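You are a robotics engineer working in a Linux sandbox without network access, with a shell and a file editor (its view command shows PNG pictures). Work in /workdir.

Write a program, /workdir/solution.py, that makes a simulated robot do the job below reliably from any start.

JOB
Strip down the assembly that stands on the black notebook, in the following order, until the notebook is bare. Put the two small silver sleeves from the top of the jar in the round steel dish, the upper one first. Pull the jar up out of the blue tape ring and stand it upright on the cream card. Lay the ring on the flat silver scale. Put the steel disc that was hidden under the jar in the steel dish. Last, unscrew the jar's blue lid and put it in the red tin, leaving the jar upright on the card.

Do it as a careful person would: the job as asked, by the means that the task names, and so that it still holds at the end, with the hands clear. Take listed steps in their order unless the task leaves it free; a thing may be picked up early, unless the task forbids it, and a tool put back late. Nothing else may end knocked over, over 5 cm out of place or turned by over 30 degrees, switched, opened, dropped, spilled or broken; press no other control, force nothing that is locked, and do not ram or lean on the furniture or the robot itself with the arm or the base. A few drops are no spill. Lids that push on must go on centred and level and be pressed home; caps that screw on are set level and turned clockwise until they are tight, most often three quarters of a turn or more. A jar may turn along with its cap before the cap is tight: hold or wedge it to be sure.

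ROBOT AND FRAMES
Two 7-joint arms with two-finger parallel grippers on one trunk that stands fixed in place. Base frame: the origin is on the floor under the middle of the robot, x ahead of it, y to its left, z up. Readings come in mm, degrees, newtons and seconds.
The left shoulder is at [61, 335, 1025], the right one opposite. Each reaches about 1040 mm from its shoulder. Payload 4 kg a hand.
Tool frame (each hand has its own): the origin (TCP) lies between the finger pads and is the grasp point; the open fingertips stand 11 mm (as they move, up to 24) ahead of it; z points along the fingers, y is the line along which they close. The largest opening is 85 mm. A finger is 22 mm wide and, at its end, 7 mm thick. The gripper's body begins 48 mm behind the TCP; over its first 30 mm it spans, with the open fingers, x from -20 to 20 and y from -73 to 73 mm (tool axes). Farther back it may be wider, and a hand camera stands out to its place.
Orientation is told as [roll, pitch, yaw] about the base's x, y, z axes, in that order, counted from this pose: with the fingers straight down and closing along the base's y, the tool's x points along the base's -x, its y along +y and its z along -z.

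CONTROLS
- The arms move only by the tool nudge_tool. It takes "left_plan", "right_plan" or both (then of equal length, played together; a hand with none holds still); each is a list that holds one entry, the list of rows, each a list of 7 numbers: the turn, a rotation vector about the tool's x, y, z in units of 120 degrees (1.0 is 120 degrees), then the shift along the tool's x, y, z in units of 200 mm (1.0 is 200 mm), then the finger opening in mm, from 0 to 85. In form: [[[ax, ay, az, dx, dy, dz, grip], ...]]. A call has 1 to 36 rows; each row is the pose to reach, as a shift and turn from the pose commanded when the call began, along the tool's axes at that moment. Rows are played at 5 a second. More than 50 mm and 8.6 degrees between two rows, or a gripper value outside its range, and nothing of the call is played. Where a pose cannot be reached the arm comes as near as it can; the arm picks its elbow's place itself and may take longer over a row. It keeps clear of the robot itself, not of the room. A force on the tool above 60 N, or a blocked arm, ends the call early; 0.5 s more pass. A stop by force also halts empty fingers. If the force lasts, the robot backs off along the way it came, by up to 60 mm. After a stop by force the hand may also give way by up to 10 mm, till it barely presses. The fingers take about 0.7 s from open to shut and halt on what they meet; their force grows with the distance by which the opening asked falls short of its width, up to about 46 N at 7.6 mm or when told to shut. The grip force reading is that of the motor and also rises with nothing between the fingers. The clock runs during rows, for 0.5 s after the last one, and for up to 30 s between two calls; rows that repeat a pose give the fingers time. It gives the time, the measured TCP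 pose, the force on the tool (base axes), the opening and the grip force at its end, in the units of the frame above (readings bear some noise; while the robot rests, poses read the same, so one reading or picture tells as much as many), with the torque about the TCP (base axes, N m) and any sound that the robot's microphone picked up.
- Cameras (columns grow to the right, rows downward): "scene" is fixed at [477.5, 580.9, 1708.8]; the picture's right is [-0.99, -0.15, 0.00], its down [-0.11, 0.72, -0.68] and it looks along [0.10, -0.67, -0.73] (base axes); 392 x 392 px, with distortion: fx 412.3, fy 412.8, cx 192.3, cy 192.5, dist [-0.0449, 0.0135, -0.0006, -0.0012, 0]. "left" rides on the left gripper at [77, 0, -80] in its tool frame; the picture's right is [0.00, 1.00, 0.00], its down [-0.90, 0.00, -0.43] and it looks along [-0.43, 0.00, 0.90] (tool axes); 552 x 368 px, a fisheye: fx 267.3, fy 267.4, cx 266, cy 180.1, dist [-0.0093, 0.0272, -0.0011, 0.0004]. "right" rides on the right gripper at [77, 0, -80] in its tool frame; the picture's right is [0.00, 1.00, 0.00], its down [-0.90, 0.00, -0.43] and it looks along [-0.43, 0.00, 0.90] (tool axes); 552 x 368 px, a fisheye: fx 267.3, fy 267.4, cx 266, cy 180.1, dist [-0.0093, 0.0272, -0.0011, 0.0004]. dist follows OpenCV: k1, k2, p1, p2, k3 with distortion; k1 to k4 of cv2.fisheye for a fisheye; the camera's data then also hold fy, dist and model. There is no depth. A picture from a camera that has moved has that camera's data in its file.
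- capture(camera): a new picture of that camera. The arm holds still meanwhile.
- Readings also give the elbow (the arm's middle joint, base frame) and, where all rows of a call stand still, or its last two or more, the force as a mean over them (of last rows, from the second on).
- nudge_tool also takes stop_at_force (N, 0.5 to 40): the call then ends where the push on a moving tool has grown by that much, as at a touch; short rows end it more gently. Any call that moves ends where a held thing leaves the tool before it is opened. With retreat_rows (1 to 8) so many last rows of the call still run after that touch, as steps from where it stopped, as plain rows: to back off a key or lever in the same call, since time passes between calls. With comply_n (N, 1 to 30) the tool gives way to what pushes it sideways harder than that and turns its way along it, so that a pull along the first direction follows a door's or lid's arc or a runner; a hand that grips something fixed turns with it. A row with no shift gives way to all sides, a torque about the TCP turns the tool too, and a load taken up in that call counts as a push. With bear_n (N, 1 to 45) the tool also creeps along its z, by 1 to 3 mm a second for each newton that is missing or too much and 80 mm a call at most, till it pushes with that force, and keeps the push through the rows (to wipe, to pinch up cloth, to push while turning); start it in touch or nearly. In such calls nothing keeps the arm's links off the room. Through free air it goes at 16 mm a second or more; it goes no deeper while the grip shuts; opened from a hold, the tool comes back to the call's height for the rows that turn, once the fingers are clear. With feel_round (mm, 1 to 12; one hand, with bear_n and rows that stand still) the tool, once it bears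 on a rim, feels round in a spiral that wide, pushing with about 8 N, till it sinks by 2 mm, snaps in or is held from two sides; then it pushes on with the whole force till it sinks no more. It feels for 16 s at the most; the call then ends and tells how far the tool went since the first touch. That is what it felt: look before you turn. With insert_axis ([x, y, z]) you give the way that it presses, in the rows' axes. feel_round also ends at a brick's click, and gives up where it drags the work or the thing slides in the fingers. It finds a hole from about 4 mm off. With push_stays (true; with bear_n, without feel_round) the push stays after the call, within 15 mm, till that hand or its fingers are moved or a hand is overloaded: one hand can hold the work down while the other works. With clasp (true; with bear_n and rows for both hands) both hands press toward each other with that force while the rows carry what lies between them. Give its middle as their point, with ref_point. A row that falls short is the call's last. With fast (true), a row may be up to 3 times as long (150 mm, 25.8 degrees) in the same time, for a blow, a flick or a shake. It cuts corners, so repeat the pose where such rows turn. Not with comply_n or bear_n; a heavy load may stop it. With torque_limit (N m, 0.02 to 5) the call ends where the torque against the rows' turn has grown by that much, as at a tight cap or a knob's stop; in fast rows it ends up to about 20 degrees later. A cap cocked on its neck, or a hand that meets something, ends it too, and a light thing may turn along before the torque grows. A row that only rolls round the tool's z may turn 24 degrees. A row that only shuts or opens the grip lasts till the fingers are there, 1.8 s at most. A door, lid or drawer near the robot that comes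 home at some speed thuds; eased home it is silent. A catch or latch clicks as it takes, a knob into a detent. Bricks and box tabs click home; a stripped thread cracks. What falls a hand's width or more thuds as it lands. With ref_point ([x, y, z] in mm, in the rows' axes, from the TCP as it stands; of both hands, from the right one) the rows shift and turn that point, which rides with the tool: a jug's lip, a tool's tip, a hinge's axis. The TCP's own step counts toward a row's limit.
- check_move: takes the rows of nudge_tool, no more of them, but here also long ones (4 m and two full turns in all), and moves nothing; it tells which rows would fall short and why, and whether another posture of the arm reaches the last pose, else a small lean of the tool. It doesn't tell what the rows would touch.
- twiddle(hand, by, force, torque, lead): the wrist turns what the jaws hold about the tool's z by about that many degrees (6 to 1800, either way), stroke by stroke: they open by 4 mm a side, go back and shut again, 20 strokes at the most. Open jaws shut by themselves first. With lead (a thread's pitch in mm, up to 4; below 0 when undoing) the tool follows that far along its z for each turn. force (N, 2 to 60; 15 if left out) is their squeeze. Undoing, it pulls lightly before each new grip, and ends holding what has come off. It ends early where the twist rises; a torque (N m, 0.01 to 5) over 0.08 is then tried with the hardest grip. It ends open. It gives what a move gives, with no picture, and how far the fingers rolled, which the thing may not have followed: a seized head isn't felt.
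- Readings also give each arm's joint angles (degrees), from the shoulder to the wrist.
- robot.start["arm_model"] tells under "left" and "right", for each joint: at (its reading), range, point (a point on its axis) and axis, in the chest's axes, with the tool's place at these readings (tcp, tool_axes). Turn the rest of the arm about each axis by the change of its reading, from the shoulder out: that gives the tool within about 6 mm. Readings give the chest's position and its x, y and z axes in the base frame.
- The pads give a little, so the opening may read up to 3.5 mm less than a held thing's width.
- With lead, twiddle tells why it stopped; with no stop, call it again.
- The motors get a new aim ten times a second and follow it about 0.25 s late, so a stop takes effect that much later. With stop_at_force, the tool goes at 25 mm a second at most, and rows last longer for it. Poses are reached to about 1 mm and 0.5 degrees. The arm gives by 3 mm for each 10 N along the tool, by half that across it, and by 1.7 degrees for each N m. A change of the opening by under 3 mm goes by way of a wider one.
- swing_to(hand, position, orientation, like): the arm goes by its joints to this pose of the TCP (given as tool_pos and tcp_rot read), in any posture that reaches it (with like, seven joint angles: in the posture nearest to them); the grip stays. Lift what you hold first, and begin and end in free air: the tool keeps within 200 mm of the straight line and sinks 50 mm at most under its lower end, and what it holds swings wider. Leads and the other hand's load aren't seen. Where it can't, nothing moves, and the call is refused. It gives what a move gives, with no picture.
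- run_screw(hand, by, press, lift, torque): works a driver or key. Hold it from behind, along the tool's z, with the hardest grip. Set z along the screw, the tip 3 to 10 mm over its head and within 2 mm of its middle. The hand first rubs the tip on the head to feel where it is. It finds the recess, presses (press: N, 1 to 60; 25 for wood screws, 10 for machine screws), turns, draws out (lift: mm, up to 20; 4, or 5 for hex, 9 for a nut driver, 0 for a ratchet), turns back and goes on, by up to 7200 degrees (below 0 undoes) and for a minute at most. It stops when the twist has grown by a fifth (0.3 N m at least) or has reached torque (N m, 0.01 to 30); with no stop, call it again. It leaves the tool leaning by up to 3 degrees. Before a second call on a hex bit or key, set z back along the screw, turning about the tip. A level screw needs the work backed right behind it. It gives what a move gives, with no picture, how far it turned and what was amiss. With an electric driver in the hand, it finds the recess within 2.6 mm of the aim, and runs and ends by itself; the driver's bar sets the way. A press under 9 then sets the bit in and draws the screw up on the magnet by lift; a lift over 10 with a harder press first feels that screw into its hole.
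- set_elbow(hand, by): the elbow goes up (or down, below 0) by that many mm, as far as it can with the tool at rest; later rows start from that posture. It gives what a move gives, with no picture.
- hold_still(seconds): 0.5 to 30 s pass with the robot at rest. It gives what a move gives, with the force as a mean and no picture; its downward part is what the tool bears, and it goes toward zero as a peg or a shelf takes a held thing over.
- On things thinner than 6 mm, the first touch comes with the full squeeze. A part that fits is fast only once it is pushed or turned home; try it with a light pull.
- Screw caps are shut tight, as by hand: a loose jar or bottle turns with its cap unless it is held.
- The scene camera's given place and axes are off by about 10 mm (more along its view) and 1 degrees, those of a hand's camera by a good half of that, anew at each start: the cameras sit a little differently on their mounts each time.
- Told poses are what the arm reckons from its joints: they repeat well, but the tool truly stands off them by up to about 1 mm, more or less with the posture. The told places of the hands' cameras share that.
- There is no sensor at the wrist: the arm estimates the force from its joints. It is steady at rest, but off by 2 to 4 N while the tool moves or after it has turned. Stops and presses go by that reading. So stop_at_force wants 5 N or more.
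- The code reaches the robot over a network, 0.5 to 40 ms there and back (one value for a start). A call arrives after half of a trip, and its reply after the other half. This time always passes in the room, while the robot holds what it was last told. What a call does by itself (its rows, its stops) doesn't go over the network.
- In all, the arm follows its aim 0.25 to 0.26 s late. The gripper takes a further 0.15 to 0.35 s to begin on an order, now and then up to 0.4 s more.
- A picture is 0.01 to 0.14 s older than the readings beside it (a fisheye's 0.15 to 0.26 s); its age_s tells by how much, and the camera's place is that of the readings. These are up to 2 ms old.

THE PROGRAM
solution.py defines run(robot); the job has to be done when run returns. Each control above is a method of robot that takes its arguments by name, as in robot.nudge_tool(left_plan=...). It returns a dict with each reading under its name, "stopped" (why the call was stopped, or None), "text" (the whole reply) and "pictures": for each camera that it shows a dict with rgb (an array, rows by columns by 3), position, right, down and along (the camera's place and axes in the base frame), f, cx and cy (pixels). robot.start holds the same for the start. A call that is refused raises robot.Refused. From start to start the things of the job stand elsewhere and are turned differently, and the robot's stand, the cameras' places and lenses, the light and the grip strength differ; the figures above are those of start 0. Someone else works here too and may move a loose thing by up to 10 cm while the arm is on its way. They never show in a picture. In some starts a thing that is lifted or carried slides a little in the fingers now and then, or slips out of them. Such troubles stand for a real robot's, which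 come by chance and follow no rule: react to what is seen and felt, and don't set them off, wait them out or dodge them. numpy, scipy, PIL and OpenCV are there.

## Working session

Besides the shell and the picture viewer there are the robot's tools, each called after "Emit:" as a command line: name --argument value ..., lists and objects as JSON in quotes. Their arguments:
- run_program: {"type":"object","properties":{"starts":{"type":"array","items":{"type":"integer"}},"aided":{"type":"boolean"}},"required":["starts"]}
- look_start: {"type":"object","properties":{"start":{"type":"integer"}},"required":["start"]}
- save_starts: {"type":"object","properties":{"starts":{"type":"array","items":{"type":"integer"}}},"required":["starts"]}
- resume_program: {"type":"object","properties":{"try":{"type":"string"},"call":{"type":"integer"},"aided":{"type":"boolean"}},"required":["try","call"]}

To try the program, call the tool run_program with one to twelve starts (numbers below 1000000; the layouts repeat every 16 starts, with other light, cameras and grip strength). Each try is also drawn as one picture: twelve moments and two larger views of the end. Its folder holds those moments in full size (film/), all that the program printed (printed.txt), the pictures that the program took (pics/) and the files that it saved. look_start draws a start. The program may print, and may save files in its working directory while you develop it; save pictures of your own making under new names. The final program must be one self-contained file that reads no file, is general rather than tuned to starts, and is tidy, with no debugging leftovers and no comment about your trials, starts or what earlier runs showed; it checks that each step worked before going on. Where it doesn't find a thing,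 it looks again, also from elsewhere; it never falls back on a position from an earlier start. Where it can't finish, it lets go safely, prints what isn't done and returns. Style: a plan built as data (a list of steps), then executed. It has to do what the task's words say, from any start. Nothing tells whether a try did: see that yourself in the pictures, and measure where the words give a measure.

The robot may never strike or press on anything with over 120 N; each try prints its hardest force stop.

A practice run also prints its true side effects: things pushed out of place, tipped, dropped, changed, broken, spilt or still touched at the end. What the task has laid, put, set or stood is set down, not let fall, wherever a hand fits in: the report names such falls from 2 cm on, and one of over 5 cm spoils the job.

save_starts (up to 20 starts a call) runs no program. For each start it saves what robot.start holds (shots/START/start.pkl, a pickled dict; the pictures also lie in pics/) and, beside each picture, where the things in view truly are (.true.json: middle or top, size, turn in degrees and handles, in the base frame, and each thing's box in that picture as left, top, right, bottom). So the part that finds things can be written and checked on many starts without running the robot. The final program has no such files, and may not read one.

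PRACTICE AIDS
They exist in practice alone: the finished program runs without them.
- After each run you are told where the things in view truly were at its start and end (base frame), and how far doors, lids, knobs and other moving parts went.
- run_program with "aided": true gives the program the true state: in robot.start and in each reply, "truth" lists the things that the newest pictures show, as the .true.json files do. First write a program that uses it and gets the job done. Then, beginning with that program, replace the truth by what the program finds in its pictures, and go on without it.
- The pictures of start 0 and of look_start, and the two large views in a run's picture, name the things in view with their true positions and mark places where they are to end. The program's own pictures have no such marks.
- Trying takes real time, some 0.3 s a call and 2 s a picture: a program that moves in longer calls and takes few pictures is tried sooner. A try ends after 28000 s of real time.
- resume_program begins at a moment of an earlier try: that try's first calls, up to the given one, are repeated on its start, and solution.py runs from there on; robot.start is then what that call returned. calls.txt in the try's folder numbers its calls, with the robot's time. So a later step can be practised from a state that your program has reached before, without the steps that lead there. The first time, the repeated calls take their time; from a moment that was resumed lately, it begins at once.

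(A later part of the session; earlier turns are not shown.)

Emit:
run_program --starts '[1004,1021,1038,1055,1072,1089,1106,1123,1140,1157,1174,1191]' --aided false

```text
start 1004: the program ran to its end; ended at 458 s after 264 calls; force stops 0; side effects: none; picture: runs/031_start1004/film.png
truly, at the start (base frame, mm): aluminium spacer middle [611.0, 100.0, 1046.0], turned -90.0 degrees; steel dish middle [614.0, 406.0, 918.0], turned -73.0 degrees; aluminium spacer middle [611.0, 100.0, 1026.0], turned -90.0 degrees; sample jar middle [611.0, 100.0, 969.0], turned -90.0 degrees; route card middle [764.0, -55.0, 900.0], turned 172.0 degrees; masking tape middle [611.0, 100.0, 925.0], turned -90.0 degrees; parts scale pan top [629.0, -260.0, 918.0], turned -90.0 degrees; steel disc middle [611.0, 100.0, 919.0], turned -90.0 degrees; reject tin middle [799.0, -222.0, 918.0], turned 79.0 degrees; jar lid middle [611.0, 100.0, 1009.0], turned -90.0 degrees; notebook middle [611.0, 100.0, 906.0], turned -90.0 degrees; parts scale tare button middle [525.0, -315.0, 919.0], slid to -0.0 (shut 0.0, open 2.0); parts scale middle [611.0, -260.0, 909.0], turned -90.0 degrees
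truly, at the end (base frame, mm): aluminium spacer middle [592.0, 391.0, 914.0], turned -67.0 degrees; steel dish middle [614.0, 406.0, 918.0], turned -73.0 degrees; aluminium spacer middle [589.0, 416.0, 914.0], turned -23.0 degrees; sample jar middle [763.0, -56.0, 944.0], turned -105.0 degrees; route card middle [764.0, -55.0, 900.0], turned 173.0 degrees; masking tape middle [627.0, -257.0, 930.0], turned -126.0 degrees; parts scale pan top [629.0, -260.0, 918.0], turned -90.0 degrees; steel disc middle [624.0, 406.0, 910.0], turned -62.0 degrees; reject tin middle [798.0, -223.0, 918.0], turned 79.0 degrees; parts scale tare button middle [525.0, -315.0, 919.0], slid to -0.0 (shut 0.0, open 2.0); parts scale middle [611.0, -260.0, 909.0], turned -90.0 degrees; vee block middle [731.0, 600.0, 914.0], turned -90.0 degrees; orange switch cable middle [913.0, -504.0, 1069.0]; jar lid middle [796.0, -223.0, 911.0], turned -150.0 degrees; notebook middle [611.0, 100.0, 906.0], turned -90.0 degrees; sample stand middle [841.0, 600.0, 912.0], turned -90.0 degrees
truly, parts that move: parts scale tare button slides from 0 (shut) to 2 (open) mm: -0 at the start, -0 to -0 on the way, -0 at the end; start button slides from 0 (shut) to 4 (open) mm: -0 at the start, -0 to -0 on the way, -0 at the end
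The job is done.

start 1021: the program ran to its end; ended at 404 s after 236 calls; force stops 0; side effects: none; picture: runs/031_start1021/film.png
truly, at the start (base frame, mm): aluminium spacer middle [657.0, 50.0, 1046.0], turned -90.0 degrees; steel dish middle [712.0, 191.0, 918.0], turned -92.0 degrees; aluminium spacer middle [657.0, 50.0, 1026.0], turned -90.0 degrees; sample jar middle [657.0, 50.0, 969.0], turned -90.0 degrees; route card middle [492.0, -90.0, 900.0], turned 2.0 degrees; masking tape middle [657.0, 50.0, 925.0], turned -90.0 degrees; parts scale pan top [675.0, -310.0, 918.0], turned -90.0 degrees; steel disc middle [657.0, 50.0, 919.0], turned -90.0 degrees; reject tin middle [685.0, -154.0, 918.0], turned -1.0 degrees; jar lid middle [657.0, 50.0, 1009.0], turned -90.0 degrees; parts scale tare button middle [571.0, -365.0, 919.0], slid to -0.0 (shut 0.0, open 2.0); notebook middle [657.0, 50.0, 906.0], turned -90.0 degrees; parts scale middle [657.0, -310.0, 909.0], turned -90.0 degrees
truly, at the end (base frame, mm): aluminium spacer middle [693.0, 212.0, 914.0], turned -85.0 degrees; steel dish middle [709.0, 192.0, 918.0], turned -93.0 degrees; aluminium spacer middle [683.0, 189.0, 914.0], turned -121.0 degrees; sample jar middle [492.0, -92.0, 944.0], turned -94.0 degrees; route card middle [492.0, -90.0, 900.0], turned 2.0 degrees; masking tape middle [673.0, -309.0, 930.0], turned -124.0 degrees; parts scale pan top [675.0, -310.0, 918.0], turned -90.0 degrees; steel disc middle [720.0, 187.0, 910.0], turned -86.0 degrees; reject tin middle [684.0, -155.0, 918.0], turned -2.0 degrees; parts scale tare button middle [571.0, -365.0, 919.0], slid to -0.0 (shut 0.0, open 2.0); parts scale middle [657.0, -310.0, 909.0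], turned -90.0 degrees; orange switch cable middle [863.0, -554.0, 1069.0]; vee block middle [777.0, 550.0, 914.0], turned -90.0 degrees; jar lid middle [683.0, -155.0, 911.0], turned -129.0 degrees; marked pin middle [961.0, -375.0, 935.0], turned 148.0 degrees; marked pin middle [961.0, -366.0, 935.0], turned -2.0 degrees
truly, parts that move: parts scale tare button slides from 0 (shut) to 2 (open) mm: -0 at the start, -0 to -0 on the way, -0 at the end
The job is done.

start 1038: the program ran to its end; ended at 402 s after 236 calls; force stops 0; side effects: none; picture: runs/031_start1038/film.png
truly, at the start (base frame, mm): aluminium spacer middle [609.0, 100.0, 1046.0], turned -90.0 degrees; steel dish middle [567.0, 351.0, 918.0], turned 40.0 degrees; aluminium spacer middle [609.0, 100.0, 1026.0], turned -90.0 degrees; sample jar middle [609.0, 100.0, 969.0], turned -90.0 degrees; route card middle [538.0, -70.0, 900.0], turned -101.0 degrees; masking tape middle [609.0, 100.0, 925.0], turned -90.0 degrees; parts scale pan top [627.0, -260.0, 918.0], turned -90.0 degrees; steel disc middle [609.0, 100.0, 919.0], turned -90.0 degrees; reject tin middle [801.0, -267.0, 918.0], turned 116.0 degrees; jar lid middle [609.0, 100.0, 1009.0], turned -90.0 degrees; parts scale tare button middle [523.0, -315.0, 919.0], slid to -0.0 (shut 0.0, open 2.0); notebook middle [609.0, 100.0, 906.0], turned -90.0 degrees; parts scale middle [609.0, -260.0, 909.0], turned -90.0 degrees
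truly, at the end (base frame, mm): aluminium spacer middle [543.0, 338.0, 914.0], turned -51.0 degrees; steel dish middle [566.0, 351.0, 918.0], turned 40.0 degrees; aluminium spacer middle [543.0, 362.0, 914.0], turned -35.0 degrees; sample jar middle [539.0, -71.0, 944.0], turned -105.0 degrees; route card middle [538.0, -70.0, 900.0], turned -100.0 degrees; masking tape middle [624.0, -259.0, 930.0], turned -124.0 degrees; parts scale pan top [627.0, -260.0, 918.0], turned -90.0 degrees; steel disc middle [578.0, 351.0, 910.0], turned -64.0 degrees; reject tin middle [800.0, -267.0, 918.0], turned 116.0 degrees; parts scale tare button middle [523.0, -315.0, 919.0], slid to -0.0 (shut 0.0, open 2.0); parts scale middle [609.0, -260.0, 909.0], turned -90.0 degrees; vee block middle [729.0, 600.0, 914.0], turned -90.0 degrees; jar lid middle [802.0, -270.0, 911.0], turned -158.0 degrees; orange switch cable middle [913.0, -504.0, 1069.0]; notebook middle [609.0, 100.0, 906.0], turned -90.0 degrees; sample stand middle [839.0, 600.0, 912.0], turned -90.0 degrees
truly, parts that move: parts scale tare button slides from 0 (shut) to 2 (open) mm: -0 at the start, -0 to -0 on the way, -0 at the end; start button slides from 0 (shut) to 4 (open) mm: -0 at the start, -0 to -0 on the way, -0 at the end
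The job is done.

start 1055: the program ran to its end; ended at 405 s after 239 calls; force stops 0; side effects: none; picture: runs/031_start1055/film.png
truly, at the start (base frame, mm): aluminium spacer middle [606.0, 100.0, 1046.0], turned -90.0 degrees; steel dish middle [622.0, 272.0, 918.0], turned 137.0 degrees; aluminium spacer middle [606.0, 100.0, 1026.0], turned -90.0 degrees; sample jar middle [606.0, 100.0, 969.0], turned -90.0 degrees; route card middle [584.0, -66.0, 900.0], turned 81.0 degrees; masking tape middle [606.0, 100.0, 925.0], turned -90.0 degrees; parts scale pan top [624.0, -260.0, 918.0], turned -90.0 degrees; steel disc middle [606.0, 100.0, 919.0], turned -90.0 degrees; reject tin middle [802.0, 33.0, 918.0], turned -130.0 degrees; jar lid middle [606.0, 100.0, 1009.0], turned -90.0 degrees; notebook middle [606.0, 100.0, 906.0], turned -90.0 degrees; parts scale tare button middle [520.0, -315.0, 919.0], slid to -0.0 (shut 0.0, open 2.0); parts scale middle [606.0, -260.0, 909.0], turned -90.0 degrees
truly, at the end (base frame, mm): aluminium spacer middle [593.0, 263.0, 914.0], turned -81.0 degrees; steel dish middle [617.0, 272.0, 918.0], turned 137.0 degrees; aluminium spacer middle [596.0, 287.0, 914.0], turned -44.0 degrees; sample jar middle [582.0, -66.0, 944.0], turned -101.0 degrees; route card middle [584.0, -66.0, 900.0], turned 81.0 degrees; masking tape middle [622.0, -257.0, 930.0], turned -125.0 degrees; parts scale pan top [624.0, -260.0, 918.0], turned -90.0 degrees; steel disc middle [629.0, 271.0, 910.0], turned -73.0 degrees; reject tin middle [801.0, 33.0, 918.0], turned -130.0 degrees; parts scale tare button middle [520.0, -315.0, 919.0], slid to -0.0 (shut 0.0, open 2.0); parts scale middle [606.0, -260.0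, 909.0], turned -90.0 degrees; vee block middle [726.0, 600.0, 914.0], turned -90.0 degrees; orange switch cable middle [913.0, -504.0, 1069.0]; notebook middle [606.0, 100.0, 906.0], turned -90.0 degrees; sample stand middle [836.0, 600.0, 912.0], turned -90.0 degrees; start button middle [795.0, -712.0, 962.0], slid to -0.0 (shut 0.0, open 4.0)
truly, parts that move: parts scale tare button slides from 0 (shut) to 2 (open) mm: -0 at the start, -0 to -0 on the way, -0 at the end; start button slides from 0 (shut) to 4 (open) mm: -0 at the start, -0 to -0 on the way, -0 at the end
The job is done.

start 1072: the program ran to its end; ended at 444 s after 259 calls; force stops 0; side effects: none; picture: runs/031_start1072/film.png
truly, at the start (base frame, mm): aluminium spacer middle [670.0, -6.0, 1046.0], turned -90.0 degrees; steel dish middle [661.0, 210.0, 918.0], turned 131.0 degrees; aluminium spacer middle [670.0, -6.0, 1026.0], turned -90.0 degrees; sample jar middle [670.0, -6.0, 969.0], turned -90.0 degrees; route card middle [526.0, -213.0, 900.0], turned 92.0 degrees; masking tape middle [670.0, -6.0, 925.0], turned -90.0 degrees; parts scale pan top [688.0, -366.0, 918.0], turned -90.0 degrees; steel disc middle [670.0, -6.0, 919.0], turned -90.0 degrees; reject tin middle [668.0, -197.0, 918.0], turned 101.0 degrees; jar lid middle [670.0, -6.0, 1009.0], turned -90.0 degrees; notebook middle [670.0, -6.0, 906.0], turned -90.0 degrees; parts scale tare button middle [584.0, -421.0, 919.0], slid to -0.0 (shut 0.0, open 2.0)
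truly, at the end (base frame, mm): aluminium spacer middle [634.0, 203.0, 914.0], turned -68.0 degrees; steel dish middle [659.0, 210.0, 918.0], turned 131.0 degrees; aluminium spacer middle [638.0, 226.0, 914.0], turned -48.0 degrees; sample jar middle [527.0, -213.0, 944.0], turned -98.0 degrees; route card middle [526.0, -213.0, 900.0], turned 92.0 degrees; masking tape middle [681.0, -364.0, 930.0], turned -143.0 degrees; parts scale pan top [688.0, -366.0, 918.0], turned -90.0 degrees; steel disc middle [670.0, 208.0, 910.0], turned -71.0 degrees; reject tin middle [667.0, -197.0, 918.0], turned 101.0 degrees; parts scale tare button middle [584.0, -421.0, 919.0], slid to -0.0 (shut 0.0, open 2.0); parts scale middle [670.0, -366.0, 909.0], turned -90.0 degrees; vee block middle [790.0, 494.0, 914.0], turned -90.0 degrees; jar lid middle [667.0, -198.0, 911.0], turned -131.0 degrees; orange switch cable middle [913.0, -554.0, 1069.0]; aluminium tag middle [775.0, 594.0, 901.0], turned -93.0 degrees; sample stand middle [900.0, 494.0, 912.0], turned -90.0 degrees
truly, parts that move: parts scale tare button slides from 0 (shut) to 2 (open) mm: -0 at the start, -0 to -0 on the way, -0 at the end
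While trying to lay the ring on the scale: the ring slipped out of the fingers
While trying to put the disc in the dish: the left hand closed to 0 mm, not 44 mm
The job is done.

start 1089: the program ran to its end; ended at 410 s after 236 calls; force stops 0; side effects: none; picture: runs/031_start1089/film.png
truly, at the start (base frame, mm): aluminium spacer middle [627.0, 100.0, 1046.0], turned -90.0 degrees; steel dish middle [765.0, 391.0, 918.0], turned -66.0 degrees; aluminium spacer middle [627.0, 100.0, 1026.0], turned -90.0 degrees; sample jar middle [627.0, 100.0, 969.0], turned -90.0 degrees; route card middle [612.0, -61.0, 900.0], turned 180.0 degrees; masking tape middle [627.0, 100.0, 925.0], turned -90.0 degrees; parts scale pan top [645.0, -260.0, 918.0], turned -90.0 degrees; steel disc middle [627.0, 100.0, 919.0], turned -90.0 degrees; reject tin middle [808.0, -138.0, 918.0], turned 7.0 degrees; parts scale tare button middle [541.0, -315.0, 919.0], slid to -0.0 (shut 0.0, open 2.0); jar lid middle [627.0, 100.0, 1009.0], turned -90.0 degrees; parts scale middle [627.0, -260.0, 909.0], turned -90.0 degrees; notebook middle [627.0, 100.0, 906.0], turned -90.0 degrees
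truly, at the end (base frame, mm): aluminium spacer middle [747.0, 369.0, 914.0], turned -70.0 degrees; steel dish middle [762.0, 390.0, 918.0], turned -65.0 degrees; aluminium spacer middle [737.0, 392.0, 914.0], turned -11.0 degrees; sample jar middle [611.0, -61.0, 944.0], turned -101.0 degrees; route card middle [612.0, -61.0, 900.0], turned 180.0 degrees; masking tape middle [643.0, -258.0, 930.0], turned -124.0 degrees; parts scale pan top [645.0, -260.0, 918.0], turned -90.0 degrees; steel disc middle [773.0, 395.0, 910.0], turned -43.0 degrees; reject tin middle [807.0, -138.0, 918.0], turned 7.0 degrees; parts scale tare button middle [541.0, -315.0, 919.0], slid to -0.0 (shut 0.0, open 2.0); parts scale middle [627.0, -260.0, 909.0], turned -90.0 degrees; orange switch cable middle [913.0, -504.0, 1069.0]; vee block middle [747.0, 600.0, 914.0], turned -90.0 degrees; notebook middle [627.0, 100.0, 906.0], turned -90.0 degrees; sample stand middle [857.0, 600.0, 912.0], turned -90.0 degrees; jar lid middle [807.0, -138.0, 911.0], turned -140.0 degrees
truly, parts that move: parts scale tare button slides from 0 (shut) to 2 (open) mm: -0 at the start, -0 to -0 on the way, -0 at the end; start button slides from 0 (shut) to 4 (open) mm: -0 at the start, -0 to -0 on the way, -0 at the end
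The job is done.

start 1106: the program ran to its end; ended at 410 s after 241 calls; force stops 0; side effects: none; picture: runs/031_start1106/film.png
truly, at the start (base frame, mm): aluminium spacer middle [663.0, 150.0, 1046.0], turned -90.0 degrees; steel dish middle [679.0, 536.0, 918.0], turned -26.0 degrees; aluminium spacer middle [663.0, 150.0, 1026.0], turned -90.0 degrees; sample jar middle [663.0, 150.0, 969.0], turned -90.0 degrees; route card middle [603.0, 8.0, 900.0], turned -177.0 degrees; masking tape middle [663.0, 150.0, 925.0], turned -90.0 degrees; parts scale pan top [681.0, -210.0, 918.0], turned -90.0 degrees; steel disc middle [663.0, 150.0, 919.0], turned -90.0 degrees; reject tin middle [839.0, -123.0, 918.0], turned 81.0 degrees; jar lid middle [663.0, 150.0, 1009.0], turned -90.0 degrees; parts scale tare button middle [577.0, -265.0, 919.0], slid to -0.0 (shut 0.0, open 2.0); notebook middle [663.0, 150.0, 906.0], turned -90.0 degrees; parts scale middle [663.0, -210.0, 909.0], turned -90.0 degrees
truly, at the end (base frame, mm): aluminium spacer middle [658.0, 515.0, 914.0], turned -57.0 degrees; steel dish middle [676.0, 534.0, 918.0], turned -26.0 degrees; aluminium spacer middle [651.0, 538.0, 914.0], turned -19.0 degrees; sample jar middle [602.0, 7.0, 944.0], turned -98.0 degrees; route card middle [603.0, 8.0, 900.0], turned -177.0 degrees; masking tape middle [676.0, -209.0, 930.0], turned -123.0 degrees; parts scale pan top [681.0, -210.0, 918.0], turned -90.0 degrees; steel disc middle [687.0, 537.0, 910.0], turned -53.0 degrees; reject tin middle [839.0, -123.0, 918.0], turned 83.0 degrees; parts scale tare button middle [577.0, -265.0, 919.0], slid to -0.0 (shut 0.0, open 2.0); parts scale middle [663.0, -210.0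, 909.0], turned -90.0 degrees; notebook middle [663.0, 150.0, 906.0], turned -90.0 degrees; orange switch cable middle [963.0, -454.0, 1069.0]; vee block middle [783.0, 650.0, 914.0], turned -90.0 degrees; start button middle [845.0, -662.0, 962.0], slid to -0.0 (shut 0.0, open 4.0); jar lid middle [839.0, -126.0, 911.0], turned -89.0 degrees
truly, parts that move: parts scale tare button slides from 0 (shut) to 2 (open) mm: -0 at the start, -0 to -0 on the way, -0 at the end; start button slides from 0 (shut) to 4 (open) mm: -0 at the start, -0 to -0 on the way, -0 at the end; focus button slides from 0 (shut) to 4 (open) mm: -0 at the start, -0 to -0 on the way, -0 at the end
The job is done.

start 1123: the program ran to its end; ended at 400 s after 236 calls; force stops 0; side effects: none; picture: runs/031_start1123/film.png
truly, at the start (base frame, mm): aluminium spacer middle [670.0, 11.0, 1046.0], turned -90.0 degrees; steel dish middle [779.0, 303.0, 918.0], turned -29.0 degrees; aluminium spacer middle [670.0, 11.0, 1026.0], turned -90.0 degrees; sample jar middle [670.0, 11.0, 969.0], turned -90.0 degrees; route card middle [643.0, -136.0, 900.0], turned -11.0 degrees; masking tape middle [670.0, 11.0, 925.0], turned -90.0 degrees; parts scale pan top [688.0, -349.0, 918.0], turned -90.0 degrees; steel disc middle [670.0, 11.0, 919.0], turned -90.0 degrees; reject tin middle [788.0, -153.0, 918.0], turned 121.0 degrees; jar lid middle [670.0, 11.0, 1009.0], turned -90.0 degrees; parts scale tare button middle [584.0, -404.0, 919.0], slid to -0.0 (shut 0.0, open 2.0)
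truly, at the end (base frame, mm): aluminium spacer middle [758.0, 324.0, 914.0], turned -59.0 degrees; steel dish middle [775.0, 305.0, 918.0], turned -30.0 degrees; aluminium spacer middle [749.0, 301.0, 914.0], turned -115.0 degrees; sample jar middle [643.0, -136.0, 944.0], turned -102.0 degrees; route card middle [642.0, -136.0, 900.0], turned -11.0 degrees; masking tape middle [685.0, -347.0, 930.0], turned -125.0 degrees; parts scale pan top [688.0, -349.0, 918.0], turned -90.0 degrees; steel disc middle [786.0, 301.0, 910.0], turned -81.0 degrees; reject tin middle [787.0, -152.0, 918.0], turned 121.0 degrees; parts scale tare button middle [584.0, -404.0, 919.0], slid to -0.0 (shut 0.0, open 2.0); parts scale middle [670.0, -349.0, 909.0], turned -90.0 degrees; vee block middle [790.0, 511.0, 914.0], turned -90.0 degrees; orange switch cable middle [913.0, -554.0, 1069.0]; aluminium tag middle [775.0, 611.0, 901.0], turned -93.0 degrees; jar lid middle [787.0, -153.0, 911.0], turned -135.0 degrees; sample stand middle [900.0, 511.0, 912.0], turned -90.0 degrees
truly, parts that move: parts scale tare button slides from 0 (shut) to 2 (open) mm: -0 at the start, -0 to -0 on the way, -0 at the end
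The job is done.

start 1140: the program ran to its end; ended at 402 s after 237 calls; force stops 0; side effects: none; picture: runs/031_start1140/film.png
truly, at the start (base frame, mm): aluminium spacer middle [569.0, 100.0, 1046.0], turned -90.0 degrees; steel dish middle [637.0, 402.0, 918.0], turned 4.0 degrees; aluminium spacer middle [569.0, 100.0, 1026.0], turned -90.0 degrees; sample jar middle [569.0, 100.0, 969.0], turned -90.0 degrees; route card middle [525.0, -60.0, 900.0], turned -16.0 degrees; masking tape middle [569.0, 100.0, 925.0], turned -90.0 degrees; parts scale pan top [587.0, -260.0, 918.0], turned -90.0 degrees; steel disc middle [569.0, 100.0, 919.0], turned -90.0 degrees; reject tin middle [726.0, -90.0, 918.0], turned -97.0 degrees; jar lid middle [569.0, 100.0, 1009.0], turned -90.0 degrees; notebook middle [569.0, 100.0, 906.0], turned -90.0 degrees; parts scale tare button middle [483.0, -315.0, 919.0], slid to -0.0 (shut 0.0, open 2.0); parts scale middle [569.0, -260.0, 909.0], turned -90.0 degrees
truly, at the end (base frame, mm): aluminium spacer middle [613.0, 387.0, 914.0], turned -63.0 degrees; steel dish middle [635.0, 402.0, 918.0], turned 4.0 degrees; aluminium spacer middle [610.0, 412.0, 914.0], turned -31.0 degrees; sample jar middle [526.0, -62.0, 944.0], turned -96.0 degrees; route card middle [525.0, -60.0, 900.0], turned -16.0 degrees; masking tape middle [582.0, -259.0, 930.0], turned -128.0 degrees; parts scale pan top [587.0, -260.0, 918.0], turned -90.0 degrees; steel disc middle [646.0, 403.0, 910.0], turned -55.0 degrees; reject tin middle [725.0, -91.0, 918.0], turned -97.0 degrees; parts scale tare button middle [483.0, -315.0, 919.0], slid to -0.0 (shut 0.0, open 2.0); parts scale middle [569.0, -260.0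, 909.0], turned -90.0 degrees; orange switch cable middle [863.0, -504.0, 1069.0]; vee block middle [689.0, 600.0, 914.0], turned -90.0 degrees; sample stand middle [799.0, 600.0, 912.0], turned -90.0 degrees; notebook middle [569.0, 100.0, 906.0], turned -90.0 degrees; start button middle [745.0, -712.0, 962.0], slid to -0.0 (shut 0.0, open 4.0)
truly, parts that move: parts scale tare button slides from 0 (shut) to 2 (open) mm: -0 at the start, -0 to -0 on the way, -0 at the end; start button slides from 0 (shut) to 4 (open) mm: -0 at the start, -0 to -0 on the way, -0 at the end; laser switch turns from 0 (shut) to 90 (open) degrees: 90 at the start, 90 to 90 on the way, 90 at the end
The job is done.

start 1157: the program ran to its end; ended at 415 s after 237 calls; force stops 0; side effects: none; picture: runs/031_start1157/film.png
truly, at the start (base frame, mm): aluminium spacer middle [670.0, 175.0, 1046.0], turned -90.0 degrees; steel dish middle [813.0, 540.0, 918.0], turned 148.0 degrees; aluminium spacer middle [670.0, 175.0, 1026.0], turned -90.0 degrees; sample jar middle [670.0, 175.0, 969.0], turned -90.0 degrees; route card middle [542.0, 4.0, 900.0], turned 108.0 degrees; masking tape middle [670.0, 175.0, 925.0], turned -90.0 degrees; parts scale pan top [688.0, -185.0, 918.0], turned -90.0 degrees; steel disc middle [670.0, 175.0, 919.0], turned -90.0 degrees; reject tin middle [723.0, -5.0, 918.0], turned 5.0 degrees; jar lid middle [670.0, 175.0, 1009.0], turned -90.0 degrees; parts scale tare button middle [584.0, -240.0, 919.0], slid to -0.0 (shut 0.0, open 2.0); notebook middle [670.0, 175.0, 906.0], turned -90.0 degrees; parts scale middle [670.0, -185.0, 909.0], turned -90.0 degrees
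truly, at the end (base frame, mm): aluminium spacer middle [791.0, 521.0, 914.0], turned -56.0 degrees; steel dish middle [809.0, 540.0, 918.0], turned 149.0 degrees; aluminium spacer middle [783.0, 544.0, 914.0], turned -29.0 degrees; sample jar middle [540.0, 5.0, 944.0], turned -90.0 degrees; route card middle [542.0, 4.0, 900.0], turned 108.0 degrees; masking tape middle [684.0, -184.0, 930.0], turned -122.0 degrees; parts scale pan top [688.0, -185.0, 918.0], turned -90.0 degrees; steel disc middle [820.0, 543.0, 910.0], turned -58.0 degrees; reject tin middle [722.0, -6.0, 918.0], turned 5.0 degrees; parts scale tare button middle [584.0, -240.0, 919.0], slid to -0.0 (shut 0.0, open 2.0); orange switch cable middle [913.0, -454.0, 1069.0]; parts scale middle [670.0, -185.0, 909.0], turned -90.0 degrees; notebook middle [670.0, 175.0, 906.0], turned -90.0 degrees; start button middle [795.0, -662.0, 962.0], slid to -0.0 (shut 0.0, open 4.0); vee block middle [790.0, 675.0, 914.0], turned -90.0 degrees; focus button middle [795.0, -720.0, 962.0], slid to -0.0 (shut 0.0, open 4.0)
truly, parts that move: parts scale tare button slides from 0 (shut) to 2 (open) mm: -0 at the start, -0 to -0 on the way, -0 at the end; start button slides from 0 (shut) to 4 (open) mm: -0 at the start, -0 to -0 on the way, -0 at the end; focus button slides from 0 (shut) to 4 (open) mm: -0 at the start, -0 to -0 on the way, -0 at the end; laser switch turns from 0 (shut) to 90 (open) degrees: 90 at the start, 90 to 90 on the way, 90 at the end
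The job is done.

start 1174: the program ran to its end; ended at 399 s after 236 calls; force stops 0; side effects: none; picture: runs/031_start1174/film.png
truly, at the start (base frame, mm): aluminium spacer middle [670.0, -2.0, 1046.0], turned -90.0 degrees; steel dish middle [612.0, 338.0, 918.0], turned -79.0 degrees; aluminium spacer middle [670.0, -2.0, 1026.0], turned -90.0 degrees; sample jar middle [670.0, -2.0, 969.0], turned -90.0 degrees; route card middle [624.0, -187.0, 900.0], turned 167.0 degrees; masking tape middle [670.0, -2.0, 925.0], turned -90.0 degrees; parts scale pan top [688.0, -362.0, 918.0], turned -90.0 degrees; steel disc middle [670.0, -2.0, 919.0], turned -90.0 degrees; reject tin middle [793.0, -150.0, 918.0], turned -72.0 degrees; jar lid middle [670.0, -2.0, 1009.0], turned -90.0 degrees; notebook middle [670.0, -2.0, 906.0], turned -90.0 degrees
truly, at the end (base frame, mm): aluminium spacer middle [588.0, 325.0, 914.0], turned -51.0 degrees; steel dish middle [611.0, 337.0, 918.0], turned -78.0 degrees; aluminium spacer middle [588.0, 349.0, 914.0], turned -38.0 degrees; sample jar middle [625.0, -187.0, 944.0], turned -99.0 degrees; route card middle [625.0, -187.0, 900.0], turned 167.0 degrees; masking tape middle [685.0, -361.0, 930.0], turned -125.0 degrees; parts scale pan top [688.0, -362.0, 918.0], turned -90.0 degrees; steel disc middle [622.0, 336.0, 910.0], turned -63.0 degrees; reject tin middle [791.0, -152.0, 918.0], turned -71.0 degrees; parts scale tare button middle [584.0, -417.0, 919.0], slid to -0.0 (shut 0.0, open 2.0); parts scale middle [670.0, -362.0, 909.0], turned -90.0 degrees; vee block middle [790.0, 498.0, 914.0], turned -90.0 degrees; orange switch cable middle [913.0, -554.0, 1069.0]; aluminium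 tag middle [775.0, 598.0, 901.0], turned -93.0 degrees; jar lid middle [795.0, -154.0, 911.0], turned -146.0 degrees; aluminium tag middle [830.0, 598.0, 901.0], turned -89.0 degrees
truly, parts that move: parts scale tare button slides from 0 (shut) to 2 (open) mm: -0 at the start, -0 to -0 on the way, -0 at the end
The job is done.

start 1191: the program ran to its end; ended at 411 s after 243 calls; force stops 0; side effects: none; picture: runs/031_start1191/film.png
truly, at the start (base frame, mm): aluminium spacer middle [651.0, 150.0, 1046.0], turned -90.0 degrees; steel dish middle [696.0, 390.0, 918.0], turned -137.0 degrees; aluminium spacer middle [651.0, 150.0, 1026.0], turned -90.0 degrees; sample jar middle [651.0, 150.0, 969.0], turned -90.0 degrees; route card middle [612.0, -7.0, 900.0], turned -58.0 degrees; masking tape middle [651.0, 150.0, 925.0], turned -90.0 degrees; parts scale pan top [669.0, -210.0, 918.0], turned -90.0 degrees; steel disc middle [651.0, 150.0, 919.0], turned -90.0 degrees; reject tin middle [823.0, 49.0, 918.0], turned -90.0 degrees; jar lid middle [651.0, 150.0, 1009.0], turned -90.0 degrees; parts scale tare button middle [565.0, -265.0, 919.0], slid to -0.0 (shut 0.0, open 2.0); parts scale middle [651.0, -210.0, 909.0], turned -90.0 degrees; notebook middle [651.0, 150.0, 906.0], turned -90.0 degrees
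truly, at the end (base frame, mm): aluminium spacer middle [672.0, 375.0, 914.0], turned -70.0 degrees; steel dish middle [694.0, 389.0, 918.0], turned -137.0 degrees; aluminium spacer middle [670.0, 399.0, 914.0], turned -33.0 degrees; sample jar middle [613.0, -7.0, 944.0], turned -100.0 degrees; route card middle [612.0, -7.0, 900.0], turned -58.0 degrees; masking tape middle [667.0, -209.0, 930.0], turned -121.0 degrees; parts scale pan top [669.0, -210.0, 918.0], turned -90.0 degrees; steel disc middle [706.0, 390.0, 910.0], turned -72.0 degrees; reject tin middle [822.0, 48.0, 918.0], turned -90.0 degrees; parts scale tare button middle [565.0, -265.0, 919.0], slid to -0.0 (shut 0.0, open 2.0); parts scale middle [651.0, -210.0, 909.0], turned -90.0 degrees; notebook middle [651.0, 150.0, 906.0], turned -90.0 degrees; orange switch cable middle [963.0, -454.0, 1069.0]; vee block middle [771.0, 650.0, 914.0], turned -90.0 degrees; start button middle [845.0, -662.0, 962.0], slid to -0.0 (shut 0.0, open 4.0); sample stand middle [881.0, 650.0, 912.0], turned -90.0 degrees
truly, parts that move: parts scale tare button slides from 0 (shut) to 2 (open) mm: -0 at the start, -0 to -0 on the way, -0 at the end; start button slides from 0 (shut) to 4 (open) mm: -0 at the start, -0 to -0 on the way, -0 at the end; focus button slides from 0 (shut) to 4 (open) mm: -0 at the start, -0 to -0 on the way, -0 at the end
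The job is done.
```

```bash
cd /workdir && cmp solution.py dev/main_030.py && python3 - <<'E'
import glob
from PIL import Image, ImageDraw
runs=sorted(glob.glob('runs/031_start*'))
W=Image.new('RGB',(4*400,3*400))
for i,r in enumerate(runs):
    f=sorted(glob.glob(r+'/film/*.png'))[-1]
    im=Image.open(f).convert('RGB'); 
    if i==0: print(im.size)
    im=im.resize((400,400),Image.LANCZOS); ImageDraw.Draw(im).text((4,4),r[-4:],fill='yellow')
    W.paste(im,((i%4)*400,(i//4)*400))
W.save('m2.png')
W=Image.new('RGB',(2*552,2*368))
for i,s in enumerate((1055,1140,1157,1191)):
    p=sorted(glob.glob(f'runs/031_start{s}/pics/*.png'))
    print(s,len(p),p[-3:])
    im=Image.open(p[-2]).convert('RGB'); ImageDraw.Draw(im).text((40,4),str(s),fill='red')
    W.paste(im,((i%2)*552,(i//2)*368))
W.save('m3.png')
E
for s in 1004 1021; do echo $s; ls runs/031_start$s/pics/*.png | wc -l; done; head -5 runs/031_start1004/calls.txt | cut -c1-200; grep -n capture runs/031_start1004/calls.txt | cut -c1-80 | awk '{printf "%s | ", $0}'
```

```text
(640, 400)
1055 46 ['runs/031_start1055/pics/265_right.png', 'runs/031_start1055/pics/273_right.png', 'runs/031_start1055/pics/277_right.png']
1140 46 ['runs/031_start1140/pics/263_right.png', 'runs/031_start1140/pics/272_right.png', 'runs/031_start1140/pics/275_right.png']
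1157 46 ['runs/031_start1157/pics/263_right.png', 'runs/031_start1157/pics/271_right.png', 'runs/031_start1157/pics/274_right.png']
1191 46 ['runs/031_start1191/pics/268_right.png', 'runs/031_start1191/pics/277_right.png', 'runs/031_start1191/pics/280_right.png']
1004
46
1021
46
1 5.5 s nudge_tool
2 11.0 s nudge_tool
3 13.7 s nudge_tool
4 14.8 s hold_still
5 14.8 s capture
5:5 14.8 s capture | 8:8 19.0 s capture | 12:12 25.4 s capture | 15:15 28.8 s capture | 18:18 32.1 s capture | 21:21 35.5 s capture | 24:24 38.8 s capture | 27:27 41.3 s capture | 31:31 50.8 s capture | 34:34 54.1 s capture | 37:37 57.6 s capture | 40:40 61.1 s capture | 43:43 64.5 s capture | 46:46 67.0 s capture | 49:49 71.1 s capture | 52:52 78.6 s capture | 55:55 84.8 s capture | 58:58 91.7 s capture | 61:61 98.2 s capture | 64:64 104.7 s capture | 68:68 113.8 s capture | 75:75 125.2 s capture | 85:85 138.3 s capture | 92:92 151.1 s capture | 95:95 155.7 s capture | 102:102 166.3 s capture | 114:114 182.0 s capture | 121:121 195.1 s capture | 125:125 204.1 s capture | 132:132 215.7 s capture | 142:142 229.5 s capture | 145:145 234.5 s capture | 152:152 245.9 s capture | 164:164 260.2 s capture | 168:168 267.5 s capture | 175:175 278.4 s capture | 185:185 292.1 s capture | 189:189 301.4 s capture | 194:194 309.8 s capture | 199:199 317.8 s capture | 252:252 438.4 s capture | 260:260 449.4 s capture | 263:263 453.3 s capture | 
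```

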